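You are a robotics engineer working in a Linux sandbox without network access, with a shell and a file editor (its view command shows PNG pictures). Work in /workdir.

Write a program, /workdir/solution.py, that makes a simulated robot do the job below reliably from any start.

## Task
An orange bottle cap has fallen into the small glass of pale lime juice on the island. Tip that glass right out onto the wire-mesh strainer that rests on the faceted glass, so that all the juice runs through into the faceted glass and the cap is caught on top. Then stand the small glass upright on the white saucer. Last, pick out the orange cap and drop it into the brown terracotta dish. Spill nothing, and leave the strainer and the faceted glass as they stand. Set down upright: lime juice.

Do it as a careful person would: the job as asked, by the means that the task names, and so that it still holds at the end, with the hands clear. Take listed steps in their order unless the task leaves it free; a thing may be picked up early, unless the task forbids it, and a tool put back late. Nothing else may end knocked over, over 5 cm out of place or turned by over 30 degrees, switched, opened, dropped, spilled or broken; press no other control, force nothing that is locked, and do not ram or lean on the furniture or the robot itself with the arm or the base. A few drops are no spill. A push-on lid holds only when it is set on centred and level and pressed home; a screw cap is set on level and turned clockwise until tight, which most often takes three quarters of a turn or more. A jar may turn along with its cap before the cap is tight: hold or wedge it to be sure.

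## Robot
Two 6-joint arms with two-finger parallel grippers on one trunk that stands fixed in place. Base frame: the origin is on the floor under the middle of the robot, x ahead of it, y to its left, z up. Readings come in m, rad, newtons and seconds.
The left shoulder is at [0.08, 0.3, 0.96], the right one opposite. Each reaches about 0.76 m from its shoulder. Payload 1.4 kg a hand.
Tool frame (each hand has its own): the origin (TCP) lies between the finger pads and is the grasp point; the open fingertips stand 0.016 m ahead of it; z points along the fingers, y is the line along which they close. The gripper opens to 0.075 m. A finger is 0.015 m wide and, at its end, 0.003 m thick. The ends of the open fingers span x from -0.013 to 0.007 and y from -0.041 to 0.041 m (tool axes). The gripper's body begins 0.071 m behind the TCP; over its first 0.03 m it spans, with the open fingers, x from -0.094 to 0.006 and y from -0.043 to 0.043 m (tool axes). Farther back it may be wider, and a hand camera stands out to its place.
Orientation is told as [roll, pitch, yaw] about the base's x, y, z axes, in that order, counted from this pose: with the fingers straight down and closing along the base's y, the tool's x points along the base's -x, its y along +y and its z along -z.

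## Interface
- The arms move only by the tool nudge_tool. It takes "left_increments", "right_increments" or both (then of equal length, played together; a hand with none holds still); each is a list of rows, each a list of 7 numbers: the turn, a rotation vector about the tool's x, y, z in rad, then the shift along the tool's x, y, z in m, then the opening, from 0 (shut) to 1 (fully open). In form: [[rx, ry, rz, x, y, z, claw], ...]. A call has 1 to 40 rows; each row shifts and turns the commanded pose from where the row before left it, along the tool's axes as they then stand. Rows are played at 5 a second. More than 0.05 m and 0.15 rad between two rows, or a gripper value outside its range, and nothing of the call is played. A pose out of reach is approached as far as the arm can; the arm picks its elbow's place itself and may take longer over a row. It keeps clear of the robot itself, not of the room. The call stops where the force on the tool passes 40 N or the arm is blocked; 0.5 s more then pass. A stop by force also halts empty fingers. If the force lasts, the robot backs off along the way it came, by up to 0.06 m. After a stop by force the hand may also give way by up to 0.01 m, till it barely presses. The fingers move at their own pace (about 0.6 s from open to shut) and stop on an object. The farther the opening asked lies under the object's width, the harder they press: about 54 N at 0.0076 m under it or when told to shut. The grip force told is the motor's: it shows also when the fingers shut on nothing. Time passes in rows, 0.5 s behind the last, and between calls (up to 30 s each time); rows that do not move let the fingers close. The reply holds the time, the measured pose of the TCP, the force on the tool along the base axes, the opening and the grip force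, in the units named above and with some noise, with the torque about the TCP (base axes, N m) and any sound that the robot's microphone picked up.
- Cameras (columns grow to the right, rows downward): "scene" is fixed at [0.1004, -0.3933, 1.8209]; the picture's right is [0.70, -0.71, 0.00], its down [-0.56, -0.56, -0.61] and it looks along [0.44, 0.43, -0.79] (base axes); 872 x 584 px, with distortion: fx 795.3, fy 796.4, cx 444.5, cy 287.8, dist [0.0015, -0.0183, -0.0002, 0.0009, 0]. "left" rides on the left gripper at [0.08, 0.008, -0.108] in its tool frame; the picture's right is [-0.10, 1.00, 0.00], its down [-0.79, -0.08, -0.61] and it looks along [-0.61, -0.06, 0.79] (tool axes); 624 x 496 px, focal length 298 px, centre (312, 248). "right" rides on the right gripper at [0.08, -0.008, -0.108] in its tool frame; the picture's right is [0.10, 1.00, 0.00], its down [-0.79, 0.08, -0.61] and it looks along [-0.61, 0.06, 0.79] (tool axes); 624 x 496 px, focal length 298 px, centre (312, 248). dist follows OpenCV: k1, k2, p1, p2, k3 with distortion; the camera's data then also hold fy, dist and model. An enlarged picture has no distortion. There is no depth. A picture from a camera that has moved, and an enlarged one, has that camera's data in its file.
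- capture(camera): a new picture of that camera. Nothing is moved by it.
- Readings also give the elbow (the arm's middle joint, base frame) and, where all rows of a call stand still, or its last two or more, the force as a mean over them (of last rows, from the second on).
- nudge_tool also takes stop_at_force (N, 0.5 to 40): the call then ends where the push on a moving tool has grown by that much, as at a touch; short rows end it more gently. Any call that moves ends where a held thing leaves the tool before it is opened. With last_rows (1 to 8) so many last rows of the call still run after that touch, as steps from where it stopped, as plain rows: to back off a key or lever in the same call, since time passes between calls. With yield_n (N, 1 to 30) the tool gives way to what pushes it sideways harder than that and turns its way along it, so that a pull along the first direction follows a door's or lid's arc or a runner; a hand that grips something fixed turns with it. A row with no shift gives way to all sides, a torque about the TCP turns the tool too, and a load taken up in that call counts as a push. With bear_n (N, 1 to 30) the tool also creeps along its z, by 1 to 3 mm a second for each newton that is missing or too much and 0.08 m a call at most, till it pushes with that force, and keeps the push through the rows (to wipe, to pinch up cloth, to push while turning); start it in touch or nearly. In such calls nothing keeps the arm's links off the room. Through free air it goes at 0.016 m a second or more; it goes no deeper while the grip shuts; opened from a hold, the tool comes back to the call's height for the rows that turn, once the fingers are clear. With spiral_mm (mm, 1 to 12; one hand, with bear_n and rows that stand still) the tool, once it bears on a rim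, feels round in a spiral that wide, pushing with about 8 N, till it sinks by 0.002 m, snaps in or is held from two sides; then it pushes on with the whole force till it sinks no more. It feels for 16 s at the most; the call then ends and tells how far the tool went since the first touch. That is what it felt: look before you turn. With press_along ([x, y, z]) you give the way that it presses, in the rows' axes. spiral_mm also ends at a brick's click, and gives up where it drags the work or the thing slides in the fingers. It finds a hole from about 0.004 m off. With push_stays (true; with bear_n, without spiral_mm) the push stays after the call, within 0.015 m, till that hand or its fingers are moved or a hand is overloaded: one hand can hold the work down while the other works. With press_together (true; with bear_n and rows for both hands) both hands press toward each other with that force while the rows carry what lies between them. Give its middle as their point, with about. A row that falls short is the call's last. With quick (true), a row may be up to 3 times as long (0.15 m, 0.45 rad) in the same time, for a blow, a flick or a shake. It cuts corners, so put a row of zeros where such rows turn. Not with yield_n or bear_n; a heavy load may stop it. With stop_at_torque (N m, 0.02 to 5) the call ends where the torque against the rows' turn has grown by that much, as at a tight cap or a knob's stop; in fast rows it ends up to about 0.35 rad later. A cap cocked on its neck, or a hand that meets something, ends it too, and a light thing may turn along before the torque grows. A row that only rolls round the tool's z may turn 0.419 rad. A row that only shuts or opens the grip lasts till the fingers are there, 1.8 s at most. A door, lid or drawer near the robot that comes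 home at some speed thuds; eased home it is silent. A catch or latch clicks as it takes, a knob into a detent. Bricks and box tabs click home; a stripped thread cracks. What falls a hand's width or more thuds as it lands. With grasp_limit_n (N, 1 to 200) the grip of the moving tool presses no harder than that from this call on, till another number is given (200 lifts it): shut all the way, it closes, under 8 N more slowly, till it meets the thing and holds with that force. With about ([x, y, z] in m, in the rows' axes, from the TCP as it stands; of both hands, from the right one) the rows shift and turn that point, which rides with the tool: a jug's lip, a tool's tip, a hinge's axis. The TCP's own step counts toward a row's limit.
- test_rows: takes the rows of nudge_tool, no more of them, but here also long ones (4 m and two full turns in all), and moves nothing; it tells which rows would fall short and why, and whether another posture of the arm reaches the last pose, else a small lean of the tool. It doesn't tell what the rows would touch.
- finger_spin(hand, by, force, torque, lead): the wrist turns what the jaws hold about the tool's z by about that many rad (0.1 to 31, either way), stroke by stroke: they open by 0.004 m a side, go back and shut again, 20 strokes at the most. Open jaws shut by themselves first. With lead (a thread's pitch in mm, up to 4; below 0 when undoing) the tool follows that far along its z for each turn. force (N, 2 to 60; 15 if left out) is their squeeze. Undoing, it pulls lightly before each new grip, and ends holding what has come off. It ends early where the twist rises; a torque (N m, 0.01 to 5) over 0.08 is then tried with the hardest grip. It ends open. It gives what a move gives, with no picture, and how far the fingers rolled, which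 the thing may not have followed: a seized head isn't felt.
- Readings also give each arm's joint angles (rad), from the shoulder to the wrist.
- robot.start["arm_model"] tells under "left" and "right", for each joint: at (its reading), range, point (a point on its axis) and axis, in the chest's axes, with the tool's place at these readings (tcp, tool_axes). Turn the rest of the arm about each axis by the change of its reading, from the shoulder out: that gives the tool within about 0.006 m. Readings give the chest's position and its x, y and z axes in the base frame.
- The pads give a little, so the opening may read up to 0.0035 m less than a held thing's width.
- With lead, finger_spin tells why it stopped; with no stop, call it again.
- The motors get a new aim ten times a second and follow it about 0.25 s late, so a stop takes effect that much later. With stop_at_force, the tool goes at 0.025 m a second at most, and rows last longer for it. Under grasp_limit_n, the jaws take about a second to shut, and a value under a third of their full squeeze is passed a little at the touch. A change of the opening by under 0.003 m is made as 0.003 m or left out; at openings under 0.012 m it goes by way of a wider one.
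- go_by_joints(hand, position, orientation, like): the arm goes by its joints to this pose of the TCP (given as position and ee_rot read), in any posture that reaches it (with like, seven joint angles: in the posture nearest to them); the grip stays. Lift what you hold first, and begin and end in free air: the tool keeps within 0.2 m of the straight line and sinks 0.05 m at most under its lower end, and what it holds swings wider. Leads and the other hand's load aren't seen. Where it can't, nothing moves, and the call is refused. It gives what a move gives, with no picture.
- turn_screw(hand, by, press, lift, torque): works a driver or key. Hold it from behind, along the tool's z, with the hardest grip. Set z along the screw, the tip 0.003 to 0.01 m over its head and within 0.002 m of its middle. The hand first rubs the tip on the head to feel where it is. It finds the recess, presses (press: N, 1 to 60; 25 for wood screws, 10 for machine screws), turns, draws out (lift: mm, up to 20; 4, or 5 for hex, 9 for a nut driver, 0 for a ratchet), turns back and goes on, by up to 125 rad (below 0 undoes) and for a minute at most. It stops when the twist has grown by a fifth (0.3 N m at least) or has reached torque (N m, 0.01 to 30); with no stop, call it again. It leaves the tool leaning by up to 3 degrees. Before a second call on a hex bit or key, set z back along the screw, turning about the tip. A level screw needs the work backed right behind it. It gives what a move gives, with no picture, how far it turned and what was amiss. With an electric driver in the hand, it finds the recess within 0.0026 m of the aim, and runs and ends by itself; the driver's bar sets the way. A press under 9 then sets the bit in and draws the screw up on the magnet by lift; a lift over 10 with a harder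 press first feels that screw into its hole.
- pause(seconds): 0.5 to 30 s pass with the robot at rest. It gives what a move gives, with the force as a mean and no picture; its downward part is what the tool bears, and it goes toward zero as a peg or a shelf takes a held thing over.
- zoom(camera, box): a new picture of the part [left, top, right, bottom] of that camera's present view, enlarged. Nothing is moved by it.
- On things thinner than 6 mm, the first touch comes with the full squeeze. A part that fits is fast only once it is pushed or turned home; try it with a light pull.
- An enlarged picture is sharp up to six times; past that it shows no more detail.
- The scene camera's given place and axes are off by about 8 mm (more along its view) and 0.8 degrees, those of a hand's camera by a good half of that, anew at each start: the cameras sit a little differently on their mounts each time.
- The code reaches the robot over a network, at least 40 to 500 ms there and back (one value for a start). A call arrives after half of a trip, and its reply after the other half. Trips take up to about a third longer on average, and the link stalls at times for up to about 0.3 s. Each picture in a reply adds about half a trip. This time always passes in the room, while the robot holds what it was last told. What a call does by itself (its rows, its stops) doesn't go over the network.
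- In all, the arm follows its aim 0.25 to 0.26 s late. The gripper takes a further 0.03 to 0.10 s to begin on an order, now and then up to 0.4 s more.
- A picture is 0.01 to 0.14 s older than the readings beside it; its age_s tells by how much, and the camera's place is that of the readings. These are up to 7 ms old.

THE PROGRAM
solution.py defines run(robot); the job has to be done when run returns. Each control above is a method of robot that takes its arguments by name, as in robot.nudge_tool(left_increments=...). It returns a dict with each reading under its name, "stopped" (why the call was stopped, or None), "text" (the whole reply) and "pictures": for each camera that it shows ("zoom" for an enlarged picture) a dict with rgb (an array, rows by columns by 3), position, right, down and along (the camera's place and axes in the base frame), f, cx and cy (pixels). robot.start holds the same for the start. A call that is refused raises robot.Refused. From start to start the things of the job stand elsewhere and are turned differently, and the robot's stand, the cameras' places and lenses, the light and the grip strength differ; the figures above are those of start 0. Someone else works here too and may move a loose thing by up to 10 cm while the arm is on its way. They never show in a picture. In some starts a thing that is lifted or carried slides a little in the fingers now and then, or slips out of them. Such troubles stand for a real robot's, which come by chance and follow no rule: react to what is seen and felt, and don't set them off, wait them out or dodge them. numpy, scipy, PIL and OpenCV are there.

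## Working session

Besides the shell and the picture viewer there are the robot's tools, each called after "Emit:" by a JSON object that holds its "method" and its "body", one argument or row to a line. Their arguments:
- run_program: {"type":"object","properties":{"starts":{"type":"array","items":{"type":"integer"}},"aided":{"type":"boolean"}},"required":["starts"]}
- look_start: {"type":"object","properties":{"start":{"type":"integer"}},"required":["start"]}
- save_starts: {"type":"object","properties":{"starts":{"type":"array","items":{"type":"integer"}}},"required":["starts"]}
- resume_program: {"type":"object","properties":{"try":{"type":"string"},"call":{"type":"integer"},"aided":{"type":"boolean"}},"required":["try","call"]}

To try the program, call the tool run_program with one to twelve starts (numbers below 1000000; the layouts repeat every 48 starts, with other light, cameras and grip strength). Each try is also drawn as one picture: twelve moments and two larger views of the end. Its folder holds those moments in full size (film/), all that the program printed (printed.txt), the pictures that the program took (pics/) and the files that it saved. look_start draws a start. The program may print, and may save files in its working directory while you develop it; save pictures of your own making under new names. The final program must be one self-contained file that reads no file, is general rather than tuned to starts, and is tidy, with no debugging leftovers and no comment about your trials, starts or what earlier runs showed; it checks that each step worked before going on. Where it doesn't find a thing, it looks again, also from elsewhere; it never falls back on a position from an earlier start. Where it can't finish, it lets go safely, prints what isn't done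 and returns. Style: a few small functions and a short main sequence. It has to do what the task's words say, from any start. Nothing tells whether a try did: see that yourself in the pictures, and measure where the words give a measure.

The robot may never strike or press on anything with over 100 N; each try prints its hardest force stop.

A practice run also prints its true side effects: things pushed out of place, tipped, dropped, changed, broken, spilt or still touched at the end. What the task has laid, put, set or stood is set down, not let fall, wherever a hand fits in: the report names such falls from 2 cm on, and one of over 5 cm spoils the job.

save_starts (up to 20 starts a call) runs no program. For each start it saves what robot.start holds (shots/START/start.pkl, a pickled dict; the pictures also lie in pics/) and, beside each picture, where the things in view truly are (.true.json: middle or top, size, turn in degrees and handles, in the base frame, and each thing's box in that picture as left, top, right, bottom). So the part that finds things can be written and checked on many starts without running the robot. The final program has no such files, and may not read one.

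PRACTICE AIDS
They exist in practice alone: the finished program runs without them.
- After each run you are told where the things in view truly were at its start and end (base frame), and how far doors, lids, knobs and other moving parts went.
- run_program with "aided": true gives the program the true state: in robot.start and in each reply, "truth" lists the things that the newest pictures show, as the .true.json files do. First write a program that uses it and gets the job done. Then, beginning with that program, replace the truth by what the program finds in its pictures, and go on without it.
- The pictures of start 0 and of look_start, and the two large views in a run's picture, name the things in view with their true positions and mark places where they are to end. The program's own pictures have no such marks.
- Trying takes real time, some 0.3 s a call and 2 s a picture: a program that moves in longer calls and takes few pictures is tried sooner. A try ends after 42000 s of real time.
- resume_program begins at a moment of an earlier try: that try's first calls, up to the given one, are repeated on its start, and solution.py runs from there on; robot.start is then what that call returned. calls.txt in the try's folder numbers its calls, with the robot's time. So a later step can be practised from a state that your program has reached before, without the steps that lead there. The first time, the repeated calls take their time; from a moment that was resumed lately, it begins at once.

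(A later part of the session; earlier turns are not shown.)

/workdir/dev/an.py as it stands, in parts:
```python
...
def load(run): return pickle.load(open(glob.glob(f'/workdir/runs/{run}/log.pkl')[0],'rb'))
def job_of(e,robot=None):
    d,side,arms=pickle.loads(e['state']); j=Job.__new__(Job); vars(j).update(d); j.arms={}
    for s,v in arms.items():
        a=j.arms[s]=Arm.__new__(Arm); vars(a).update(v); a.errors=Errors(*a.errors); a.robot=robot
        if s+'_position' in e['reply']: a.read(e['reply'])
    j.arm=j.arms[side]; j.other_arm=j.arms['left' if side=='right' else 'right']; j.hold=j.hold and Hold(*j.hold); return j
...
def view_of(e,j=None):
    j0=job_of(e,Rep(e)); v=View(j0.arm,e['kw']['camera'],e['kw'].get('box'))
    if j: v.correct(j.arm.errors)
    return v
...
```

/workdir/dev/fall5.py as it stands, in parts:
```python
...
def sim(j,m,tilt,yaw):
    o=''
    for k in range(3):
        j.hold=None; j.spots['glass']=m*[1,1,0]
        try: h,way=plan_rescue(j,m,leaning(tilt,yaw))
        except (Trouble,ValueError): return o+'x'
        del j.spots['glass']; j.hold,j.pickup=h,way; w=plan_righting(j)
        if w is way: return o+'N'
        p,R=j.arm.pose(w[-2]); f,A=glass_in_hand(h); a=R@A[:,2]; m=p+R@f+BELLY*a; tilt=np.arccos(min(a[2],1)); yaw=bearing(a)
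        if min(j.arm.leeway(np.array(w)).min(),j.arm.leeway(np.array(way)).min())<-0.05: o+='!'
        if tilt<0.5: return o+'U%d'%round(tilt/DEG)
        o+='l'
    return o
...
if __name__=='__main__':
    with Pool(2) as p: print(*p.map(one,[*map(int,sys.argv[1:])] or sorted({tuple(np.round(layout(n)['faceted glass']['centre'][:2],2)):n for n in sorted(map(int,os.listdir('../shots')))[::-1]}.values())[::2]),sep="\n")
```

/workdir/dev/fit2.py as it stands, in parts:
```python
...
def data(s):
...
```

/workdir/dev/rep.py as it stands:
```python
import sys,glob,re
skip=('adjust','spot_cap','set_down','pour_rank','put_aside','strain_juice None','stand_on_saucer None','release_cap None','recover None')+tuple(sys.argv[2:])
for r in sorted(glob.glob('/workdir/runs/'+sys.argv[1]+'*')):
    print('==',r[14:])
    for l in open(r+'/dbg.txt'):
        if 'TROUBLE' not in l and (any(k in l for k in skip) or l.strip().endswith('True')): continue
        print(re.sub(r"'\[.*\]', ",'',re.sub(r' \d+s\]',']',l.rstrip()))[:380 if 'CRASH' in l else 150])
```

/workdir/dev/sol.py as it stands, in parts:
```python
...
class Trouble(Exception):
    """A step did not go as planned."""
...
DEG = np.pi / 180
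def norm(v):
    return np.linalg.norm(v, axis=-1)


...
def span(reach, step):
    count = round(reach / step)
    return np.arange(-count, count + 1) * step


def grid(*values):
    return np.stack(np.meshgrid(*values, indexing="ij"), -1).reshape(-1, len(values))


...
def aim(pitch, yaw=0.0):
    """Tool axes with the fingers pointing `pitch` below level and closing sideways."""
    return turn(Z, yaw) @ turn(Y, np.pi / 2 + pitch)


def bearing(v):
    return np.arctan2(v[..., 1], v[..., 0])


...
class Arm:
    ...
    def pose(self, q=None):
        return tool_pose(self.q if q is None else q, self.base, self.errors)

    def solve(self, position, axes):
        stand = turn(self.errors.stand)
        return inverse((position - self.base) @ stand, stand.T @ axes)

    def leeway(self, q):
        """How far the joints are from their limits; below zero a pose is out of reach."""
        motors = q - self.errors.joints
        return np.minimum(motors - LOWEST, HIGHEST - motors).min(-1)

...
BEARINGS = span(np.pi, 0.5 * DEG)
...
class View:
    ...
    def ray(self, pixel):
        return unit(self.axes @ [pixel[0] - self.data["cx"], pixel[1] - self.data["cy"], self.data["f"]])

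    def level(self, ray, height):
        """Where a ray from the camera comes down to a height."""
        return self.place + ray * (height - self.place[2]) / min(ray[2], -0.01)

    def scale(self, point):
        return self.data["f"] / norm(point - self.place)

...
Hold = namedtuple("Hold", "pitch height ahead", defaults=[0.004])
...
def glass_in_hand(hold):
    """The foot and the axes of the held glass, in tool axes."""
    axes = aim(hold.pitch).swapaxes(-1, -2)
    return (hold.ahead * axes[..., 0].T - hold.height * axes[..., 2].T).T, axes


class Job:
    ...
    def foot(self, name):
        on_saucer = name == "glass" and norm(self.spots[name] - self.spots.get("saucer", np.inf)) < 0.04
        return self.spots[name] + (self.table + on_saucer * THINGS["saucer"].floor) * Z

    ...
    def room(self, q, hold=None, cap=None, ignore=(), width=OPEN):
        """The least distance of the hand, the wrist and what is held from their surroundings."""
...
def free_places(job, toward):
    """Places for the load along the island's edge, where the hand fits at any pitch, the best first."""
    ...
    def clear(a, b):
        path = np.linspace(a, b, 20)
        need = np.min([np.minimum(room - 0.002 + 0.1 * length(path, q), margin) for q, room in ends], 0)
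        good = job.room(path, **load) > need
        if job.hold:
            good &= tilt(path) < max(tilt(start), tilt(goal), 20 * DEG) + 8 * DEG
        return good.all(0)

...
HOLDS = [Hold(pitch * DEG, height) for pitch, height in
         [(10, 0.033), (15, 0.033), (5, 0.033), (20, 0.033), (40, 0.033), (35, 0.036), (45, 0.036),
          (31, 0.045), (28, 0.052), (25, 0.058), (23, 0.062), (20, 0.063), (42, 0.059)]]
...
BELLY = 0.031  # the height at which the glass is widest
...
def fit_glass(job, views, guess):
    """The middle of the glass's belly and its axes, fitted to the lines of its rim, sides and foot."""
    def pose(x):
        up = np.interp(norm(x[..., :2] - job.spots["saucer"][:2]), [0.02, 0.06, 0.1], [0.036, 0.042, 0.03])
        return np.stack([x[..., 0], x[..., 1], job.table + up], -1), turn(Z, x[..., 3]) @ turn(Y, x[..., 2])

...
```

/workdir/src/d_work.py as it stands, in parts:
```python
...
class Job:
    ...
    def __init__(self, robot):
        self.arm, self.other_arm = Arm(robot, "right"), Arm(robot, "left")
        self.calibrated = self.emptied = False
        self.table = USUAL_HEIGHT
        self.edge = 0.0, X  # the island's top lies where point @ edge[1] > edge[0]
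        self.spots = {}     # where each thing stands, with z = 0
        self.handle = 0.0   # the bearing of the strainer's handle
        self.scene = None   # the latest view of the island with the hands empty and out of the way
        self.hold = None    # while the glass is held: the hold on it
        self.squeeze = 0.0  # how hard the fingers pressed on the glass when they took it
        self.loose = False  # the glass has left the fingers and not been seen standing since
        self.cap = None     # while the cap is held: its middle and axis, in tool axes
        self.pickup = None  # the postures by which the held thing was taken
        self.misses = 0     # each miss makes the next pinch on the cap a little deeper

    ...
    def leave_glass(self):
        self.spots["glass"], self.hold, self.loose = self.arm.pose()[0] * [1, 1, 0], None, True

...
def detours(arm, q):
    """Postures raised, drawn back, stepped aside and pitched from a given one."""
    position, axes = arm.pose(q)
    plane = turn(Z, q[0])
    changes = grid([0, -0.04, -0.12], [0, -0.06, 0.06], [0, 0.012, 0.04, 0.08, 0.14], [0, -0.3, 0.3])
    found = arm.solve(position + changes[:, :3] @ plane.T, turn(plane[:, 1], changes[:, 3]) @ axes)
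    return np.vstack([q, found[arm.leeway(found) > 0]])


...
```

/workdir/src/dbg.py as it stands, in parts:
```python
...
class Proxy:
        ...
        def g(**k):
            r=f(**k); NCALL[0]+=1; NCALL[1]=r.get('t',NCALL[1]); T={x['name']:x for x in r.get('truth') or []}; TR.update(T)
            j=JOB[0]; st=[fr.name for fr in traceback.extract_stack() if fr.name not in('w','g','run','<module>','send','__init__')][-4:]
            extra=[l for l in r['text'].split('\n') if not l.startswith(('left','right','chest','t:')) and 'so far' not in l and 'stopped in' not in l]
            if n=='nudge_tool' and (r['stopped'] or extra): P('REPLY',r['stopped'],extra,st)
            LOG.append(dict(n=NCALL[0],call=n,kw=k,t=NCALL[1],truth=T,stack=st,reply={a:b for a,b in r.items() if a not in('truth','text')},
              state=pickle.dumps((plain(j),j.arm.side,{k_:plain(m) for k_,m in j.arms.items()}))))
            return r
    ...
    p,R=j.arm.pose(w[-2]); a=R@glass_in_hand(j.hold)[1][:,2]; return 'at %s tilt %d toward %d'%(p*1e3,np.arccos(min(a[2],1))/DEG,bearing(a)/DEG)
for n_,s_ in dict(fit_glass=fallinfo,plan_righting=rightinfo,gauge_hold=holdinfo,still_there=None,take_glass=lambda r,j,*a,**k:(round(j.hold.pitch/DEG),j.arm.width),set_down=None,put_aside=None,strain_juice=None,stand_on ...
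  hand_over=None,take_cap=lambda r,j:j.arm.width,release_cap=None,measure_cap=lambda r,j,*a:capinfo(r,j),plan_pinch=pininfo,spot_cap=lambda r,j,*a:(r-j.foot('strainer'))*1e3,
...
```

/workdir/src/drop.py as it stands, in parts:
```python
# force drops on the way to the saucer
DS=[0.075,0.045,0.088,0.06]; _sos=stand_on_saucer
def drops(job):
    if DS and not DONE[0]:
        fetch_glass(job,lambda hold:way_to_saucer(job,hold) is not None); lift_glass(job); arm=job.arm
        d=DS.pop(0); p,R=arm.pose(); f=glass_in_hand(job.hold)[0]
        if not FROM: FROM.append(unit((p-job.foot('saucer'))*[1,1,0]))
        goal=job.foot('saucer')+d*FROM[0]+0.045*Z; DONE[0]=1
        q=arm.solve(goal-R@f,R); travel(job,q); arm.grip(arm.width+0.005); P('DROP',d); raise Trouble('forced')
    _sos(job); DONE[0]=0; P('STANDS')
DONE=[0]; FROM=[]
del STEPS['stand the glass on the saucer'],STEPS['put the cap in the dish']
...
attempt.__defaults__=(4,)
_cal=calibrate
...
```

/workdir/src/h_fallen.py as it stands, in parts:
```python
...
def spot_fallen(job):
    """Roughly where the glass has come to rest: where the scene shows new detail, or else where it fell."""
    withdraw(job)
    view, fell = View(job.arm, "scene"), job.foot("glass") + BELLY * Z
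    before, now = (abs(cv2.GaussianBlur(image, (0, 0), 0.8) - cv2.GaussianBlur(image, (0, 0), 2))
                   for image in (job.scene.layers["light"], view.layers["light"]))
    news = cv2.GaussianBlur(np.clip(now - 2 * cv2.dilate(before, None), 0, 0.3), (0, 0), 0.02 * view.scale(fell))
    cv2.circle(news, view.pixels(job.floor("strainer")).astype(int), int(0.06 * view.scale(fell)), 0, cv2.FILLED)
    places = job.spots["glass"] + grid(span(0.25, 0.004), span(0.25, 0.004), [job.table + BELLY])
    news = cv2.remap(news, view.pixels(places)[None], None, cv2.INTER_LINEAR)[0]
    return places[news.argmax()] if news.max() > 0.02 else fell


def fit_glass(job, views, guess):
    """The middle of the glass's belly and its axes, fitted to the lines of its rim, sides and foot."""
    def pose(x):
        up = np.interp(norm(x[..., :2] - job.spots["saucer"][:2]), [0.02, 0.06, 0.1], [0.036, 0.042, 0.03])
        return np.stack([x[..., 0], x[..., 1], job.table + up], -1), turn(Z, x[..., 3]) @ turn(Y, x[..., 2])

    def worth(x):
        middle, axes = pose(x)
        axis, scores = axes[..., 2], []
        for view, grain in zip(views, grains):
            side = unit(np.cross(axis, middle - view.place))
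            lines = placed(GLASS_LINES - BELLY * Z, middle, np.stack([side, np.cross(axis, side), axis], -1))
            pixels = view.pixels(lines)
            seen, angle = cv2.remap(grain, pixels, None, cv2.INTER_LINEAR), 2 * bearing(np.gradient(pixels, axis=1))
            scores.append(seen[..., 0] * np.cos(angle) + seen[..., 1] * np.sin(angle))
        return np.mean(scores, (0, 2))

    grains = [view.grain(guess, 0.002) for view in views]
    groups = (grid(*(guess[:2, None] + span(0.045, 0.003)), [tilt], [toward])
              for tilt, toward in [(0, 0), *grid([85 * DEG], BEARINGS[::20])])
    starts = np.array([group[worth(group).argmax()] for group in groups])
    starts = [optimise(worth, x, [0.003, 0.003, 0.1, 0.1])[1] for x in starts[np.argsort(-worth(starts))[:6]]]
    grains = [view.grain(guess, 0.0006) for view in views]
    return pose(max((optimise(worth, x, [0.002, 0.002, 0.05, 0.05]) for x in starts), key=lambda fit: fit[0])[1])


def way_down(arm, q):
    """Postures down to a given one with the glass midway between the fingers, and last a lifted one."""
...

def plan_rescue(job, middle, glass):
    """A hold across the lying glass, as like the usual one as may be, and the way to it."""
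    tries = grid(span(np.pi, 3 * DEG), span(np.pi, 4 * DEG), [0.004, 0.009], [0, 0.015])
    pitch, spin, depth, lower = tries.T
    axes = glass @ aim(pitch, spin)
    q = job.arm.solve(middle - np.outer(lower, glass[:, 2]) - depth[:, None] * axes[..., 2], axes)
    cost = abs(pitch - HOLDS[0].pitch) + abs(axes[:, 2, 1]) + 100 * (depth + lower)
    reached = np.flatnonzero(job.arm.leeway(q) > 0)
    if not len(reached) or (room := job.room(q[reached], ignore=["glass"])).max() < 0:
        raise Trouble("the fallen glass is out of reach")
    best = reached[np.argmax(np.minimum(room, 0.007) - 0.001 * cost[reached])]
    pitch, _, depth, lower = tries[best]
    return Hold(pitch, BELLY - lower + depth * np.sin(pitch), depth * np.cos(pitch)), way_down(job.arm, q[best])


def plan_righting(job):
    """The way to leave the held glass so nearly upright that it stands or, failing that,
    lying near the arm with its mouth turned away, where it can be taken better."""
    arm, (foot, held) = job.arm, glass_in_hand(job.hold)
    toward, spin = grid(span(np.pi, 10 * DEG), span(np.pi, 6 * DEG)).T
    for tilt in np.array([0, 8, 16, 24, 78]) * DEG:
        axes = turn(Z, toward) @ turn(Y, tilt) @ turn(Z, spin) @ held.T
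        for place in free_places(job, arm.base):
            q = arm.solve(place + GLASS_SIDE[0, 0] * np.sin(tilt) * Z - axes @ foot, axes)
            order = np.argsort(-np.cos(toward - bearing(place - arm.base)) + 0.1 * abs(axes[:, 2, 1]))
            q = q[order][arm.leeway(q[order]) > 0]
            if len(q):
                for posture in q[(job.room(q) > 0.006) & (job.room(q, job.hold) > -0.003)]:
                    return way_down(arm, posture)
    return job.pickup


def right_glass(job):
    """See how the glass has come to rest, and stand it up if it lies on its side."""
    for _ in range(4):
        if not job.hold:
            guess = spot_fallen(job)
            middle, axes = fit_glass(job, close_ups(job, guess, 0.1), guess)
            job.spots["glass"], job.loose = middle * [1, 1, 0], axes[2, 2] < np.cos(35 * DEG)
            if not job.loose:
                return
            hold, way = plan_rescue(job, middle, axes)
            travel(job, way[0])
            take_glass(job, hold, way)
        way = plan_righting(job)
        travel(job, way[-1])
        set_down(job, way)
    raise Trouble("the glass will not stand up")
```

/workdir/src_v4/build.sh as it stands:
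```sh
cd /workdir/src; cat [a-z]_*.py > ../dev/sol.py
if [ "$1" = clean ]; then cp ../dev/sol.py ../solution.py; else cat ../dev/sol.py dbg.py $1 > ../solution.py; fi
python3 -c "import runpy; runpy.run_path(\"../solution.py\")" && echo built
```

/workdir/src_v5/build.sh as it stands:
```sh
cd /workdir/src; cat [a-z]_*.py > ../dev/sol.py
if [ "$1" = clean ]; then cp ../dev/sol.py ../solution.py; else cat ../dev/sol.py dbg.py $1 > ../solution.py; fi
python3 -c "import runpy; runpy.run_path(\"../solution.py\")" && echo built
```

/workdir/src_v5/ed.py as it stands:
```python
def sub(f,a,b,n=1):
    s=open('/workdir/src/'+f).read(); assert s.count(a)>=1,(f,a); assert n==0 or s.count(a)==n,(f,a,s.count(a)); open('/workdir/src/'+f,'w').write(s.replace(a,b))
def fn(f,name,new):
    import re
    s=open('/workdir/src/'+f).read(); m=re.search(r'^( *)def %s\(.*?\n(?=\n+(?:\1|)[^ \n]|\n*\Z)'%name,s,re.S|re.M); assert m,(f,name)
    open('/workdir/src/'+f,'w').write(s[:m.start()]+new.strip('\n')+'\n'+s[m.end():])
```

```bash
cd /workdir/dev; python3 rep.py 048 gauge calibrate still_there | sed 's/  */ /g; s/fit_glass //; s/plan_righting/PUT/; s/\.[0-9] / /g'
```

```text
== 048_start1000
[44] take_glass (10, 0.0577)
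[91] take_glass (31, 0.0573)
[94] DROP 0.075
[111] tilt 77 toward 157 true tilt 78 err [ 0 -1 1.1] guess err [ 27 -17 1. ]
[123] take_glass (84, 0.0586)
[123] PUT at [ 511 -196 960. ] tilt 8 toward -109
[144] tilt 1 toward 161 true tilt 0 err [ 1 -1 -1. ] guess err [-11 -8 -5. ]
[159] take_glass (31, 0.0583)
[177] STANDS
[193] take_glass (31, 0.0583)
[199] DROP 0.045
[218] tilt 77 toward -16 true tilt 78 err [1 1 1.1] guess err [ 27 -26 -5. ]
[225] take_glass (-33, 0.0583)
[225] PUT at [ 536 -254 953.9] tilt 78 toward 0
[243] tilt 77 toward -47 true tilt 78 err [2 0 1.1] guess err [ 2 -28 1. ]
[250] take_glass (3, 0.0589)
[250] PUT at [ 500. -348 953.4] tilt 0 toward 16
[268] tilt 0 toward -177 true tilt 0 err [ 1 0 -1. ] guess err [ -7 -11 -5. ]
[293] take_glass (31, 0.0586)
[310] STANDS
[325] take_glass (31, 0.058)
[328] DROP 0.088
[342] tilt 77 toward 165 true tilt 78 err [ 0 -0 1.1] guess err [17 -4 1. ]
[354] take_glass (75, 0.0586)
[354] PUT at [ 512 -182 957. ] tilt 0 toward 149
[374] tilt 0 toward 164 true tilt 0 err [ 0 -0. -1. ] guess err [-1 -8 -5. ]
[390] take_glass (31, 0.0583)
[406] STANDS
[421] take_glass (31, 0.0583)
[425] DROP 0.06
[443] tilt 1 toward 178 true tilt 0 err [ 1 -0 -1. ] guess err [-20 31 -11. ]
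[458] take_glass (31, 0.058)
[475] STANDS
== 048_start1005
[49] take_glass (10, 0.0581)
[105] take_glass (31, 0.0574)
[109] DROP 0.075
[125] tilt 78 toward 169 true tilt 78 err [-0 -0 1. ] guess err [ 20 -17 1. ]
[136] take_glass (114, 0.058)
[136] PUT at [ 440 -249 950.7] tilt 0 toward -127
[137] REPLY stopped in row 7 (right hand): the held thing left the tool; the commanded pose is now the measured one [] ['attempt', 'right_glass', 'tra
[152] tilt 91 toward 165 true tilt 92 err [-0 -1 -0.1] guess err [ 20 -16 1. ]
[160] REPLY stopped in row 5 (right hand): the held thing left the tool; the commanded pose is now the measured one [] ['attempt', 'right_glass', 'tak
[160] take_glass TROUBLE stopped in row 5 (right hand): the held thing left the tool; the commanded pose is now the measured one
[177] tilt 92 toward 167 true tilt 92 err [-0 -0 -0.2] guess err [ 22 -15 1. ]
[186] REPLY stopped in row 5 (right hand): the held thing left the tool; the commanded pose is now the measured one [] ['attempt', 'right_glass', 'tak
[186] take_glass TROUBLE stopped in row 5 (right hand): the held thing left the tool; the commanded pose is now the measured one
== 048_start1007
[45] take_glass (10, 0.0562)
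[114] take_glass (31, 0.0572)
[118] DROP 0.075
[133] tilt 78 toward 144 true tilt 78 err [-0. -0 -0. ] guess err [ 3 -30 0. ]
[143] take_glass (114, 0.0587)
[143] PUT at [ 446 -291 953.4] tilt 0 toward 173
[159] tilt 0 toward -30 true tilt 0 err [ 1 0 -1. ] guess err [-10 -48 -5. ]
[175] take_glass (31, 0.0572)
[192] STANDS
[207] take_glass (31, 0.0583)
[212] DROP 0.045
[229] tilt 79 toward -11 true tilt 78 err [-0 1 -0.1] guess err [-31 11. -6. ]
[243] take_glass (-15, 0.058)
[243] PUT at [ 447. -335 955. ] tilt 15 toward -10
[260] tilt 0 toward 29 true tilt 0 err [ 0 -0 -1. ] guess err [ -8 -19 -5. ]
[276] take_glass (31, 0.058)
[292] STANDS
[305] take_glass (31, 0.0572)
[311] DROP 0.088
[326] tilt 91 toward 161 true tilt 92 err [-0 0 -0.1] guess err [ 12 -16 1. ]
[334] REPLY stopped in row 6 (right hand): the held thing left the tool; the commanded pose is now the measured one [] ['attempt', 'right_glass', 'tak
[334] take_glass TROUBLE stopped in row 6 (right hand): the held thing left the tool; the commanded pose is now the measured one
[349] tilt 91 toward 159 true tilt 92 err [-0 0 -0.2] guess err [ 14 -19 1. ]
[359] take_glass (102, 0.0576)
[359] PUT at [ 446 -294 953.7] tilt 0 toward 7
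[378] tilt 0 toward -6 true tilt 0 err [-0. 1 -1. ] guess err [-12 -37 -5. ]
[394] take_glass (31, 0.058)
[411] STANDS
[424] take_glass (31, 0.058)
[425] REPLY stopped in row 2 (right hand): the held thing left the tool; the commanded pose is now the measured one [] ['drops', 'lift_glass', 'settle
[445] tilt 1 toward 11 true tilt 0 err [-0 -0. -2. ] guess err [-2 1 -6. ]
[462] take_glass (31, 0.058)
[465] DROP 0.06
[484] tilt 84 toward -15 true tilt 15 err [-80 5 -15.5] guess err [-48 -35 -15. ]
[489] take_glass TROUBLE the fingers missed the glass
[506] tilt 86 toward -18 true tilt 15 err [-82. 7 -15.7] guess err [-46. -36 -15. ]
[511] take_glass TROUBLE the fingers missed the glass
== 048_start1008
[50] take_glass (10, 0.0586)
[109] take_glass (31, 0.0573)
[113] DROP 0.075
[132] tilt 90 toward -177 true tilt 92 err [-1 -1 0.9] guess err [-31 7 2. ]
[144] take_glass (105, 0.0589)
[144] PUT at [ 509 -265 958.9] tilt 0 toward -169
[165] tilt 2 toward 11 true tilt 0 err [-3 -0 -1. ] guess err [-13 9 -5. ]
[181] take_glass (31, 0.0587)
[196] STANDS
[215] take_glass (31, 0.0568)
[222] DROP 0.045
[237] tilt 77 toward 5 true tilt 78 err [-2 -2 1.1] guess err [-34 -2. -5. ]
[248] take_glass (-39, 0.0586)
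[248] PUT at [ 535 -274 955.5] tilt 77 toward 0
[267] tilt 77 toward 1 true tilt 78 err [-2 -1 1.1] guess err [-22 -1 1. ]
[278] take_glass (-3, 0.0588)
[278] PUT at [ 503 -290 954.8] tilt 0 toward 170
[298] tilt 3 toward 10 true tilt 0 err [-3 -1. -1. ] guess err [12 23 -5. ]
[311] take_glass (31, 0.0584)
[326] STANDS
[342] take_glass (31, 0.0582)
[346] DROP 0.088
[361] tilt 76 toward -175 true tilt 78 err [-1 0 1.2] guess err [-7 -0 1. ]
[370] take_glass (84, 0.059)
[370] PUT at [ 506 -256 961.8] tilt 8 toward 130
[371] REPLY stopped in row 7 (right hand): the held thing left the tool; the commanded pose is now the measured one [] ['attempt', 'right_glass', 'tra
[389] tilt 91 toward -176 true tilt 92 err [-1 -1 0.9] guess err [-15 -5 2. ]
[400] take_glass (90, 0.0582)
[400] PUT at [ 506 -280 961.9] tilt 7 toward -110
[422] tilt 1 toward 14 true tilt 0 err [-3 -0 -1. ] guess err [15 16 -5. ]
[438] take_glass (31, 0.0583)
[453] STANDS
[467] take_glass (31, 0.058)
[472] DROP 0.06
[489] tilt 78 toward -9 true tilt 78 err [-3. -2 1. ] guess err [-32 -0 -5. ]
[503] take_glass (-36, 0.0582)
[503] PUT at [ 530 -291 959. ] tilt 78 toward 0
[523] tilt 78 toward 1 true tilt 78 err [-4. -0 1. ] guess err [-25 1 1. ]
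[533] take_glass (-3, 0.0588)
[533] PUT at [ 501 -305 954.8] tilt 0 toward -27
[556] tilt 1 toward 179 true tilt 0 err [-1 -0 -1. ] guess err [16 15. -5. ]
[570] take_glass (31, 0.0578)
[584] STANDS
== 048_start1009
[45] take_glass (10, 0.0588)
[104] take_glass (31, 0.0569)
[107] DROP 0.075
[125] tilt 105 toward 120 true tilt 92 err [ 73 -58 7.7] guess err [ 28 -13 1. ]
[135] take_glass TROUBLE the fingers missed the glass
[150] tilt 90 toward 145 true tilt 92 err [ 0 0 -0.1] guess err [ 26 -13 1. ]
[159] take_glass (126, 0.0586)
[159] PUT at [ 529 -275. 945. ] tilt 0 toward 119
[182] tilt 3 toward -12 true tilt 0 err [-0 1 -1. ] guess err [14. -5 -5. ]
[195] take_glass (31, 0.0576)
[210] STANDS
[224] take_glass (31, 0.0576)
[228] DROP 0.045
[245] tilt 11 toward -37 true tilt 12 err [ 2. 1 -2.8] guess err [ 31 23 -14. ]
[262] take_glass (31, 0.0574)
[280] STANDS
[293] take_glass (31, 0.0571)
[298] DROP 0.088
[314] tilt 90 toward 144 true tilt 92 err [-1. -0 -0. ] guess err [-1 5 1. ]
[322] take_glass (126, 0.0588)
[322] PUT at [ 529 -274 945. ] tilt 0 toward -85
[344] tilt 1 toward 18 true tilt 0 err [-0 0 -1. ] guess err [17 12 -5. ]
[358] take_glass (31, 0.0576)
[374] STANDS
[398] take_glass (31, 0.0574)
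[402] DROP 0.06
[418] tilt 17 toward -148 true tilt 28 err [ 7 -6 -6.2] guess err [ 10. -3. -16.]
[422] search glass False
[426] search glass False
[430] stand_on_saucer TROUBLE the glass cannot be taken in a suitable hold
[439] search glass False
[444] search glass False
[447] stand_on_saucer TROUBLE the glass cannot be taken in a suitable hold
[455] search glass False
[459] search glass False
[463] stand_on_saucer TROUBLE the glass cannot be taken in a suitable hold
== 048_start1010
[48] take_glass (10, 0.0579)
[116] take_glass (31, 0.0584)
[120] DROP 0.075
[136] tilt 78 toward -154 true tilt 78 err [ 1 -0 1. ] guess err [-4 -2 1. ]
[146] take_glass (114, 0.0584)
[146] PUT at [ 431 -261 941.8] tilt 0 toward 20
[164] tilt 0 toward 24 true tilt 0 err [ 2 0 -1. ] guess err [-4 23 -5. ]
[179] take_glass (31, 0.0578)
[195] STANDS
[210] take_glass (31, 0.0576)
[213] DROP 0.045
[230] tilt 78 toward 29 true tilt 78 err [0 1. 0.1] guess err [41 9. -6. ]
[240] take_glass (-18, 0.0586)
[240] PUT at [ 439 -225 945.3] tilt 23 toward 10
[262] tilt 0 toward -16 true tilt 0 err [ 1 -0 -1. ] guess err [-22 8 -5. ]
[279] take_glass (31, 0.0581)
[296] STANDS
[312] take_glass (31, 0.0581)
[316] DROP 0.088
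[332] tilt 76 toward -157 true tilt 78 err [ 2 -0 1.2] guess err [-0 6 1. ]
[343] take_glass (108, 0.059)
[343] PUT at [ 431 -266. 942. ] tilt 0 toward 147
[361] tilt 1 toward -156 true tilt 0 err [ 1 0 -1. ] guess err [-12 8 -5. ]
[381] take_glass (31, 0.0584)
[398] STANDS
[411] take_glass (31, 0.0583)
[417] DROP 0.06
[433] tilt 78 toward 41 true tilt 78 err [0 0 0. ] guess err [29 22 -6. ]
[447] take_glass (-18, 0.0588)
[447] PUT at [426 -80 943. ] tilt 15 toward 0
[470] tilt 0 toward -23 true tilt 0 err [-0 -0 -1. ] guess err [-13 15 -5. ]
[489] take_glass (31, 0.0582)
[505] STANDS
```

```bash
cd /workdir/dev; cat > t26.py <<'E'
from an import *
for r in sorted(glob.glob('../runs/'+sys.argv[1]+'*')):
    L=load(r[8:]); TR={}
    for i,e in enumerate(L):
        TR.update(e['truth'])
        if e['stack'][-3:]==['right_glass','take_glass','grip'] and e['kw']['right_increments'][0][6]>0:
            j=job_of(L[i+1]); h=j.hold; j=job_of(e); p,R=j.arm.pose(); g=TR['lime juice glass']; f,A=glass_in_hand(h)
            c=np.array(g['centre'])-TR['faceted glass']['centre']+0.045*Z+j.foot('strainer')
            lost=any(k['reply'].get('stopped') for k in L[i:i+5] if k['call']=='nudge_tool')
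            print(r[-4:],e['n'],'hold %d belly plan %s true %s pitch %d slant %d'%(h.pitch/DEG,((f+BELLY*A[:,2])*1e3).round()[[0,2]],(((c-p)@R-0.005*A[:,2])*1e3).round(),np.arcsin(-R[2,2])/DEG,np.arcsin(R[2,1])/DEG),[round(k['reply']['right_grip_force']) for k in L[i:i+4] if k['call']=='nudge_tool'],'LOST'*lost)
E
python3 t26.py 048
```

```text
1000 121 hold 84 belly plan [0. 4.] true [3. 1. 1.] pitch 6 slant 0 [26, 26, 25, 26] 
1000 224 hold -33 belly plan [0. 4.] true [ 1. -5.  4.] pitch 42 slant -11 [22, 22, 21, 21] 
1000 248 hold 3 belly plan [0. 4.] true [-0. -1.  0.] pitch 80 slant 0 [26, 26, 26, 26] 
1000 352 hold 75 belly plan [0. 4.] true [1. 0. 3.] pitch -2 slant 0 [21, 21, 21, 21] 
1005 134 hold 114 belly plan [0. 4.] true [1. 1. 5.] pitch 35 slant 0 [20, 21, 21, 0] LOST
1005 159 hold 126 belly plan [0. 4.] true [0. 1. 4.] pitch 34 slant 0 [21, 0, 0] LOST
1005 185 hold 129 belly plan [0. 4.] true [-0.  1.  5.] pitch 36 slant 0 [20, 0, 0] LOST
1007 141 hold 114 belly plan [0. 4.] true [2. 1. 4.] pitch 35 slant 0 [21, 21, 21, 20] 
1007 241 hold -15 belly plan [0. 4.] true [-5. -1. -4.] pitch 62 slant 11 [21, 21, 21, 26] 
1007 333 hold 99 belly plan [0. 4.] true [-3.  0.  5.] pitch 7 slant 0 [21, 0, 0] LOST
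1007 356 hold 102 belly plan [0. 4.] true [ 2. -0.  4.] pitch 9 slant 0 [21, 22, 22, 22] 
1008 142 hold 105 belly plan [0. 4.] true [ 0. -0.  5.] pitch 13 slant 0 [22, 21, 21, 21] 
1008 245 hold -39 belly plan [0. 4.] true [-0.  1.  8.] pitch 38 slant 7 [21, 21, 20, 21] 
1008 275 hold -3 belly plan [0. 4.] true [-2. -0. 10.] pitch 74 slant 0 [21, 20, 21, 20] 
1008 368 hold 84 belly plan [0. 4.] true [ 1. -0.  6.] pitch 7 slant 0 [21, 21, 21, 0] LOST
1008 398 hold 90 belly plan [0. 4.] true [ 4. -1.  6.] pitch -1 slant 0 [21, 21, 21, 21] 
1008 501 hold -36 belly plan [0. 9.] true [ 0.  2. 15.] pitch 42 slant -4 [26, 27, 25, 21] 
1008 532 hold -3 belly plan [0. 4.] true [-3. -1.  7.] pitch 74 slant 0 [21, 21, 20, 20] 
1009 157 hold 126 belly plan [0. 4.] true [1. 1. 5.] pitch 35 slant 0 [20, 18, 18, 16] 
1009 320 hold 126 belly plan [0. 4.] true [1. 0. 6.] pitch 35 slant 0 [20, 21, 20, 18] 
1010 143 hold 114 belly plan [0. 4.] true [3. 0. 4.] pitch 35 slant 0 [22, 21, 21, 22] 
1010 238 hold -18 belly plan [0. 4.] true [ 1. -0.  5.] pitch 58 slant 11 [21, 21, 21, 22] 
1010 340 hold 108 belly plan [0. 4.] true [5. 0. 3.] pitch 31 slant 0 [21, 21, 21, 21] 
1010 444 hold -18 belly plan [0. 9.] true [ 0. -0. 12.] pitch 59 slant 0 [21, 22, 22, 22] 
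```

```bash
cd /workdir/dev; cat > t27.py <<'E'
from an import *
import sol,os
from multiprocessing import Pool
def cases(r):
    L=load(r); TR={}; V=[]
    for e in L:
        TR.update(e['truth'])
        if e['call']=='zoom' and e['stack'][-3:-1]==['right_glass','close_ups']:
            V.append(e)
            if len(V)==3:
                j=job_of(e); g=TR['lime juice glass']; yield e['n'],j,[view_of(v) for v in V],np.array(g['centre'])-TR['faceted glass']['centre']+0.045*Z+j.foot('strainer'),g['tilt']; V=[]
_o=sol.optimise; S=[]
def o(*a): r=_o(*a); S.append(r); return r
sol.optimise=o
def one(r):
    out=r
    for n,j,V,c,tilt in cases(r):
        guess=V[0].level(V[0].ray(V[0].size/2),j.table+BELLY); S.clear()
        m,A=fit_glass(j,V,guess); F=S[len(S)//2:]; err=norm((m+0.005*A[:,2]-c)[:2]); t=np.arccos(A[2,2])/DEG
        ok=lambda x:norm(x[:2]-c[:2])<0.013 and abs(abs(x[2])/DEG-tilt)<15
        out+=' %d:t%d %.2f/%.2f'%(n,tilt,max([s for s,x in F if ok(x)],default=0),max([s for s,x in F if not ok(x)],default=0))+(' BAD(%.0f,%d)'%(err*1e3,t) if err>0.006 or abs(t-tilt)>8 else '')
    return out
if __name__=='__main__':
    with Pool(2) as p: print(*p.map(one,[r[8:] for r in sorted(glob.glob('../runs/'+sys.argv[1]+'*'))]),sep='\n')
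E
python3 t27.py 048; python3 - <<'E'
from t27 import *
rows=[]
for r,ns in [('048_start1007',[484]),('048_start1009',[125,418])]:
    for n,j,V,c,t in cases(r):
        if n in ns: rows.append(np.hstack([cv2.resize(v.data['rgb'],(int(v.size[0]*270/v.size[1]),270)) for v in V])[:,:1070])
cv2.imwrite('m0.jpg',np.vstack(rows)[...,::-1])
E
```

```text
048_start1000 111:t78 0.39/0.28 144:t0 0.53/0.24 218:t78 0.41/0.00 243:t78 0.42/0.29 268:t0 0.54/0.21 342:t78 0.43/0.20 374:t0 0.57/0.25 443:t0 0.53/0.25
048_start1005 125:t78 0.38/0.26 152:t92 0.46/0.00 177:t92 0.43/0.22
048_start1007 133:t78 0.42/0.25 159:t0 0.48/0.23 229:t78 0.40/0.30 260:t0 0.48/0.22 326:t92 0.42/0.00 349:t92 0.45/0.20 378:t0 0.50/0.23 445:t0 0.51/0.27 484:t15 0.00/0.23 BAD(81,83) 506:t15 0.00/0.24 BAD(82,86)
048_start1008 132:t92 0.43/0.29 165:t0 0.53/0.27 237:t78 0.46/0.28 267:t78 0.45/0.42 298:t0 0.53/0.20 361:t78 0.42/0.24 389:t92 0.45/0.29 422:t0 0.50/0.22 489:t78 0.47/0.33 523:t78 0.41/0.36 556:t0 0.51/0.24
048_start1009 125:t92 0.00/0.37 BAD(94,105) 150:t92 0.41/0.29 182:t0 0.52/0.21 245:t12 0.49/0.25 314:t92 0.47/0.28 344:t0 0.52/0.23 418:t28 0.39/0.27 BAD(10,17)
048_start1010 136:t78 0.48/0.25 164:t0 0.55/0.24 230:t78 0.43/0.25 262:t0 0.56/0.25 332:t78 0.51/0.28 361:t0 0.55/0.24 433:t78 0.50/0.25 470:t0 0.53/0.31
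```

View /workdir/dev/m0.jpg

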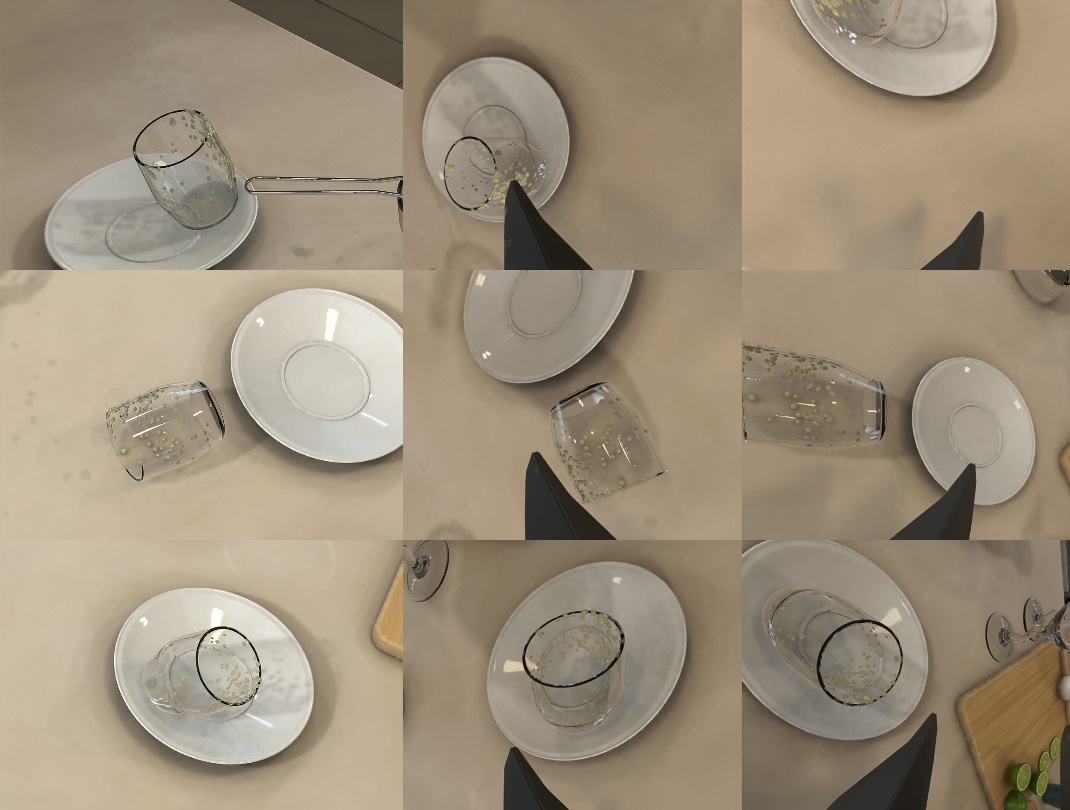

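```bash
cd /workdir/src && python3 - <<'E'
from ed import *
sub('h_fallen.py','span(0.25, 0.004), [job.table + BELLY])','span(0.25, 0.004), [job.table + 0.05])')
sub('h_fallen.py','''            seen, angle = cv2.remap(grain, pixels, None, cv2.INTER_LINEAR), 2 * bearing(np.gradient(pixels, axis=1))
            scores.append(seen[..., 0] * np.cos(angle) + seen[..., 1] * np.sin(angle))
        return np.mean(scores, (0, 2))''','''            seen, steps = cv2.remap(grain, pixels, None, cv2.INTER_LINEAR), np.gradient(pixels, axis=1)
            along = seen[..., 0] * np.cos(2 * bearing(steps)) + seen[..., 1] * np.sin(2 * bearing(steps))
            scores.append(np.average(along, 1, np.clip(norm(steps), 0.1, 0.006 * view.scale(guess))))
        return np.mean(scores, 0)''')
sub('h_fallen.py','span(0.045, 0.003)','span(0.054, 0.003)')
sub('h_fallen.py','[(0, 0), *grid([85 * DEG], BEARINGS[::20])]','[(0, 0), *grid([18 * DEG], BEARINGS[::60]), *grid([85 * DEG], BEARINGS[::20])]')
sub('h_fallen.py','[:6]]]','[:10]]]')
sub('h_fallen.py','np.cos(35 * DEG)','np.cos(10 * DEG)')
sub('h_fallen.py','if it lies on its side.','if it leans or lies.')
fn('h_fallen.py','plan_rescue','''def plan_rescue(job, middle, glass):
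    """A deep hold across the fallen glass, as like the usual one as may be, and the way to it."""
    tries = grid(span(np.pi, 3 * DEG), BELLY + np.r_[-20:30:8] / 1000, [-0.006, 0, 0.006], span(np.pi, 4 * DEG))
    pitch, height, ahead, spin = tries.T
    axes = glass @ aim(pitch, spin)
    offset = np.c_[-ahead * np.cos(spin), -ahead * np.sin(spin), height - BELLY] @ glass.T
    q = job.arm.solve(middle + offset, axes)
    cost = abs(pitch - HOLDS[0].pitch) + abs(axes[:, 2, 1]) + 200 * norm(offset + 0.005 * Z)
    reached = np.flatnonzero(job.arm.leeway(q) > 0)
    if not len(reached) or (room := job.room(q[reached], ignore=["glass"])).max() < 0:
        raise Trouble("the fallen glass is out of reach")
    best = reached[np.argmax(np.minimum(room, 0.007) - 0.001 * cost[reached])]
    return Hold(*tries[best, :3]), way_down(job.arm, q[best])
''')
E
sh build.sh drop.py; cd ../dev; python3 t27.py 048; sed -i 's/leaning(tilt,yaw)/turn(Z,yaw)@turn(Y,tilt)/; s/\[::2\]),sep/[::4]),sep/' fall5.py; time python3 fall5.py
```

```text
built
048_start1000 111:t78 0.41/0.32 144:t0 0.52/0.00 218:t78 0.45/0.31 243:t78 0.42/0.34 268:t0 0.53/0.00 342:t78 0.44/0.33 374:t0 0.55/0.00 443:t0 0.51/0.00
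048_start1005 125:t78 0.42/0.33 152:t92 0.46/0.18 177:t92 0.45/0.25
048_start1007 133:t78 0.43/0.30 159:t0 0.48/0.00 229:t78 0.40/0.34 260:t0 0.45/0.00 326:t92 0.46/0.21 349:t92 0.49/0.20 378:t0 0.49/0.00 445:t0 0.49/0.00 484:t15 0.32/0.22 506:t15 0.36/0.24
048_start1008 132:t92 0.45/0.32 165:t0 0.52/0.00 237:t78 0.48/0.40 267:t78 0.49/0.46 298:t0 0.50/0.00 361:t78 0.40/0.25 389:t92 0.47/0.26 422:t0 0.50/0.00 489:t78 0.51/0.38 523:t78 0.45/0.39 556:t0 0.49/0.00
048_start1009 125:t92 0.39/0.35 150:t92 0.44/0.32 182:t0 0.53/0.00 245:t12 0.47/0.27 314:t92 0.50/0.33 344:t0 0.53/0.00 418:t28 0.50/0.36
048_start1010 136:t78 0.49/0.32 164:t0 0.53/0.00 230:t78 0.45/0.31 262:t0 0.53/0.00 332:t78 0.53/0.33 361:t0 0.53/0.00 433:t78 0.55/0.40 470:t0 0.52/0.00
0 0.62 lU8 lU8 lU8 | U8 U8 U0 U0 U0 U0 U0 U8
4 0.55 lU0 lU0 lU0 | U0 U0 U0 U0 U0 U0 U0 U0
8 0.65 lU16 lU16 lU16 | U16 U24 U0 U0 U0 U0 U0 U24
12 0.62 lU0 lU0 lU0 | U8 U8 U24 U0 U0 U0 U0 U24
16 0.59 lU0 lU0 lU0 | U0 U0 U0 U24 U0 U0 U0 U0
20 0.63 lU8 lU8 lU8 | U8 U16 U0 U0 U0 U0 U0 U16
24 0.65 lll lll lll | U16 U16 U8 U0 U8 U0 U0 lll
28 0.64 x lll lU8 | lll lll lll U0 U0 U0 U0 lll
32 0.64 lll lll lll | U16 U24 U0 U0 U0 U0 U0 lll
36 0.57 lU0 lU0 lU0 | U0 U0 U0 U0 U0 U0 U0 U0
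40 0.61 lU8 lU8 lU8 | U16 U16 llU8 U0 U0 U0 U0 lll
44 0.49 lU0 lU0 lU0 | U0 U0 U0 U0 U0 U0 U0 U0
71 0.73 x x x | lll lll lll U0 U0 U0 U0 lll
111 0.57 lU0 lU0 lU0 | U0 U0 lU0 U24 U0 U0 U0 U0
124 0.65 x lll lll | lll llU24 lll U0 U0 U0 U0 lll
135 0.57 lU0 lU0 lU0 | U0 U0 U0 U0 U0 U0 U0 U0
150 0.58 lU0 lU0 lU0 | U0 U8 U0 U0 U0 U0 U0 U0
real	3m43.985s
user	6m11.755s
sys	0m43.899s
```

```bash
cd /workdir/src && python3 - <<'E'
from ed import *
sub('h_fallen.py','for place in free_places(job, arm.base):','for place in free_places(job, arm.base) - 0.02 * job.edge[1]:')
sub('h_fallen.py','span(np.pi, 4 * DEG))','span(np.pi, 6 * DEG))')
E
sh build.sh drop.py; cd ../dev; time python3 fall5.py
```

```text
built
0 0.62 lU0 lU0 lU0 | U0 U8 U0 U0 U0 U0 U0 U8
4 0.55 lU0 lU0 lU0 | U0 U0 U0 U0 U0 U0 U0 U0
8 0.65 lU0 lU0 lU0 | U8 U8 U0 U0 U0 U0 U0 U16
12 0.62 lU0 lU0 lU0 | U0 U0 U8 U0 U0 U0 U0 U16
16 0.59 lU0 lU0 lU0 | U0 U0 U0 U24 U0 U0 U0 U0
20 0.63 lU0 lU0 lU0 | U8 U8 U0 U0 U0 U0 U0 U8
24 0.65 lU0 lU0 lU0 | U8 U8 U0 U0 U0 U0 U0 U16
28 0.64 x lU24 lU24 | U16 U16 lU24 U0 U0 U0 U0 lU24
32 0.64 lU0 lU0 U24 | U8 U8 U0 U0 U0 U0 U0 U16
36 0.57 lU0 lU0 lU0 | U0 U0 U0 U0 U0 U0 U0 U0
40 0.61 lU0 lU0 lU0 | U8 U8 lU0 U0 U0 U0 U0 U16
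44 0.49 lU0 lU0 lU0 | U0 U0 U0 U0 U0 U0 U0 U0
71 0.73 x x x | U24 U24 U24 U0 U0 U0 U0 lU24
111 0.57 lU0 lU0 lU0 | U0 U0 U24 U24 U0 U0 U0 U0
124 0.65 x lU24 lU24 | U16 U16 lU24 U0 U0 U0 U0 lU24
135 0.57 lU0 lU0 lU0 | U0 U0 U0 U0 U0 U0 U0 U0
150 0.58 lU0 lU0 lU0 | U0 U0 U0 U0 U0 U0 U0 U0
real	2m10.350s
user	3m32.591s
sys	0m25.413s
```

```bash
cd /workdir/src && python3 - <<'E'
from ed import *
sub('d_work.py','[1, 1, 0], None, True','[1, 1, 0], None, self.emptied')
sub('d_work.py','# the glass has left the fingers and not been seen standing since','# the emptied glass has left the fingers and not been seen standing since')
sub('d_work.py','[0, 0.012, 0.04, 0.08, 0.14]','[0, 0.012, 0.02, 0.04, 0.08, 0.14]')
sub('drop.py','[0.075,0.045,0.088,0.06]','[0.06,0.075,0.05,0.085]')
sub('drop.py','=(4,)','=(6,)')
E
sh build.sh drop.py
```

```text
built
```

Emit:
{"method": "run_program", "body": {
  "starts": [1005,24,12,20],
  "aided": true
}}

```text
start 1005: the program ran to its end; ended at 982 s after 545 calls; force stops 0; side effects: none; picture: runs/049_start1005/film.png
truly, at the start (base frame, m): lime juice glass middle [0.446, -0.213, 0.953], turned -87.0 degrees; faceted glass middle [0.48, -0.033, 0.962], turned -29.0 degrees; salt saucer top [0.63, -0.259, 0.923], turned 170.0 degrees; terracotta dish middle [0.53, 0.253, 0.937], turned 22.0 degrees; saucer middle [0.63, -0.259, 0.927], turned 170.0 degrees; right island unit drawer middle [0.633, -0.583, 0.78], slid to 0.0 (shut 0.0, open 0.475); tea strainer middle [0.48, 0.016, 1.009], turned -89.0 degrees; top left island unit drawer middle [0.571, 0.575, 0.78], slid to 0.0 (shut 0.0, open 0.475); right middle island unit door middle [0.412, -0.159, 0.51], turned to 0.0 degrees (shut 0.0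, open 108.0)
truly, at the end (base frame, m): lime juice glass middle [0.632, -0.26, 0.959], turned 151.0 degrees; faceted glass middle [0.48, -0.033, 0.962], turned -29.0 degrees; salt saucer top [0.631, -0.259, 0.923], turned 170.0 degrees; bottle cap middle [0.481, -0.036, 0.995], turned 11.0 degrees; terracotta dish middle [0.53, 0.253, 0.937], turned 22.0 degrees
truly, parts that move: right island unit drawer slides from 0 (shut) to 475 (open) mm: 0 at the start, 0 to 0 on the way, 0 at the end; top left island unit drawer slides from 0 (shut) to 475 (open) mm: 0 at the start, 0 to 0 on the way, 0 at the end; right middle island unit door turns from 0 (shut) to 108 (open) degrees: 0 at the start, 0 to 0 on the way, 0 at the end
Trouble: forced.
Trouble: forced.
Trouble: forced.
Trouble: forced.

start 24: the program ran to its end; ended at 1150 s after 526 calls; force stops 0; side effects: none; picture: runs/049_start24/film.png
truly, at the start (base frame, m): lime juice glass middle [0.544, -0.176, 0.954], turned -89.0 degrees; faceted glass middle [0.664, 0.045, 0.963], turned 104.0 degrees; salt saucer top [0.692, -0.155, 0.924], turned 165.0 degrees; bottle cap middle [0.544, -0.176, 0.936], turned -89.0 degrees; terracotta dish middle [0.544, 0.293, 0.938], turned 169.0 degrees; saucer middle [0.692, -0.155, 0.928], turned 165.0 degrees; left middle island unit door middle [0.51, 0.168, 0.511], turned to 0.0 degrees (shut 0.0, open 108.0)
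truly, at the end (base frame, m): lime juice glass middle [0.694, -0.155, 0.96], turned 164.0 degrees; faceted glass middle [0.664, 0.045, 0.963], turned 104.0 degrees; bottle cap middle [0.66, 0.043, 0.996], turned -139.0 degrees; terracotta dish middle [0.544, 0.293, 0.938], turned 169.0 degrees
truly, parts that move: left middle island unit door turns from 0 (shut) to 108 (open) degrees: 0 at the start, 0 to 0 on the way, 0 at the end; right middle island unit door turns from 0 (shut) to 108 (open) degrees: 0 at the start, 0 to 0 on the way, 0 at the end
Trouble: forced.
Trouble: forced.
Trouble: forced.
Trouble: forced.

start 12: the program ran to its end; ended at 1060 s after 564 calls; force stops 0; side effects: none; picture: runs/049_start12/film.png
truly, at the start (base frame, m): lime juice glass middle [0.437, -0.125, 0.954], turned -96.0 degrees; faceted glass middle [0.447, 0.203, 0.963], turned 16.0 degrees; salt saucer top [0.626, -0.055, 0.924], turned -115.0 degrees; bottle cap middle [0.437, -0.125, 0.936], turned -96.0 degrees; terracotta dish middle [0.6, 0.169, 0.937], turned -67.0 degrees; tea strainer middle [0.412, 0.237, 1.009], turned -44.0 degrees; right island unit drawer middle [0.563, -0.521, 0.781], slid to 0.0 (shut 0.0, open 0.475)
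truly, at the end (base frame, m): lime juice glass middle [0.625, -0.048, 0.96], turned 118.0 degrees; faceted glass middle [0.447, 0.203, 0.963], turned 16.0 degrees; salt saucer top [0.627, -0.055, 0.924], turned -116.0 degrees; bottle cap middle [0.447, 0.203, 0.991], turned 50.0 degrees; terracotta dish middle [0.6, 0.169, 0.937], turned -67.0 degrees; tea strainer middle [0.412, 0.237, 1.009], turned -44.0 degrees
truly, parts that move: right island unit drawer slides from 0 (shut) to 475 (open) mm: 0 at the start, 0 to 0 on the way, 0 at the end; right middle island unit door turns from 0 (shut) to 108 (open) degrees: 0 at the start, 0 to 0 on the way, 0 at the end
Trouble: forced.
Trouble: forced.
Trouble: forced.
Trouble: forced.

start 20: the program ran to its end; ended at 273 s after 135 calls; force stops 0; side effects: lime glass tipped; spilled 34 ml or g; something was spilt; picture: runs/049_start20/film.png
truly, at the start (base frame, m): lime juice glass middle [0.521, -0.304, 0.958], turned -92.0 degrees; faceted glass middle [0.578, -0.166, 0.967], turned -12.0 degrees; salt saucer top [0.682, -0.388, 0.928], turned 36.0 degrees; bottle cap middle [0.521, -0.304, 0.94], turned -92.0 degrees; terracotta dish middle [0.656, 0.04, 0.942], turned -84.0 degrees; tea strainer middle [0.563, -0.12, 1.013], turned -72.0 degrees; saucer middle [0.682, -0.388, 0.932], turned 36.0 degrees; right middle island unit door middle [0.491, -0.247, 0.514], turned to 0.0 degrees (shut 0.0, open 108.0)
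truly, at the end (base frame, m): lime juice glass middle [0.578, -0.276, 0.952], turned -76.0 degrees; faceted glass middle [0.578, -0.166, 0.967], turned -12.0 degrees; salt saucer top [0.682, -0.388, 0.928], turned 36.0 degrees; bottle cap middle [0.637, -0.272, 0.938], turned -84.0 degrees; terracotta dish middle [0.656, 0.04, 0.942], turned -84.0 degrees
truly, parts that move: right middle island unit door turns from 0 (shut) to 108 (open) degrees: 0 at the start, 0 to 0 on the way, 0 at the end
Trouble: stopped in row 5 (right hand): the held thing left the tool; the commanded pose is now the measured one.
Trouble: the glass cannot be taken in a suitable hold.
Trouble: the glass is nowhere to be seen.
Trouble: the glass cannot be taken in a suitable hold.
Trouble: the glass cannot be taken in a suitable hold.
Trouble: the glass cannot be taken in a suitable hold.
Not done: strain the juice; drop0; drop1; drop2; drop3.
```

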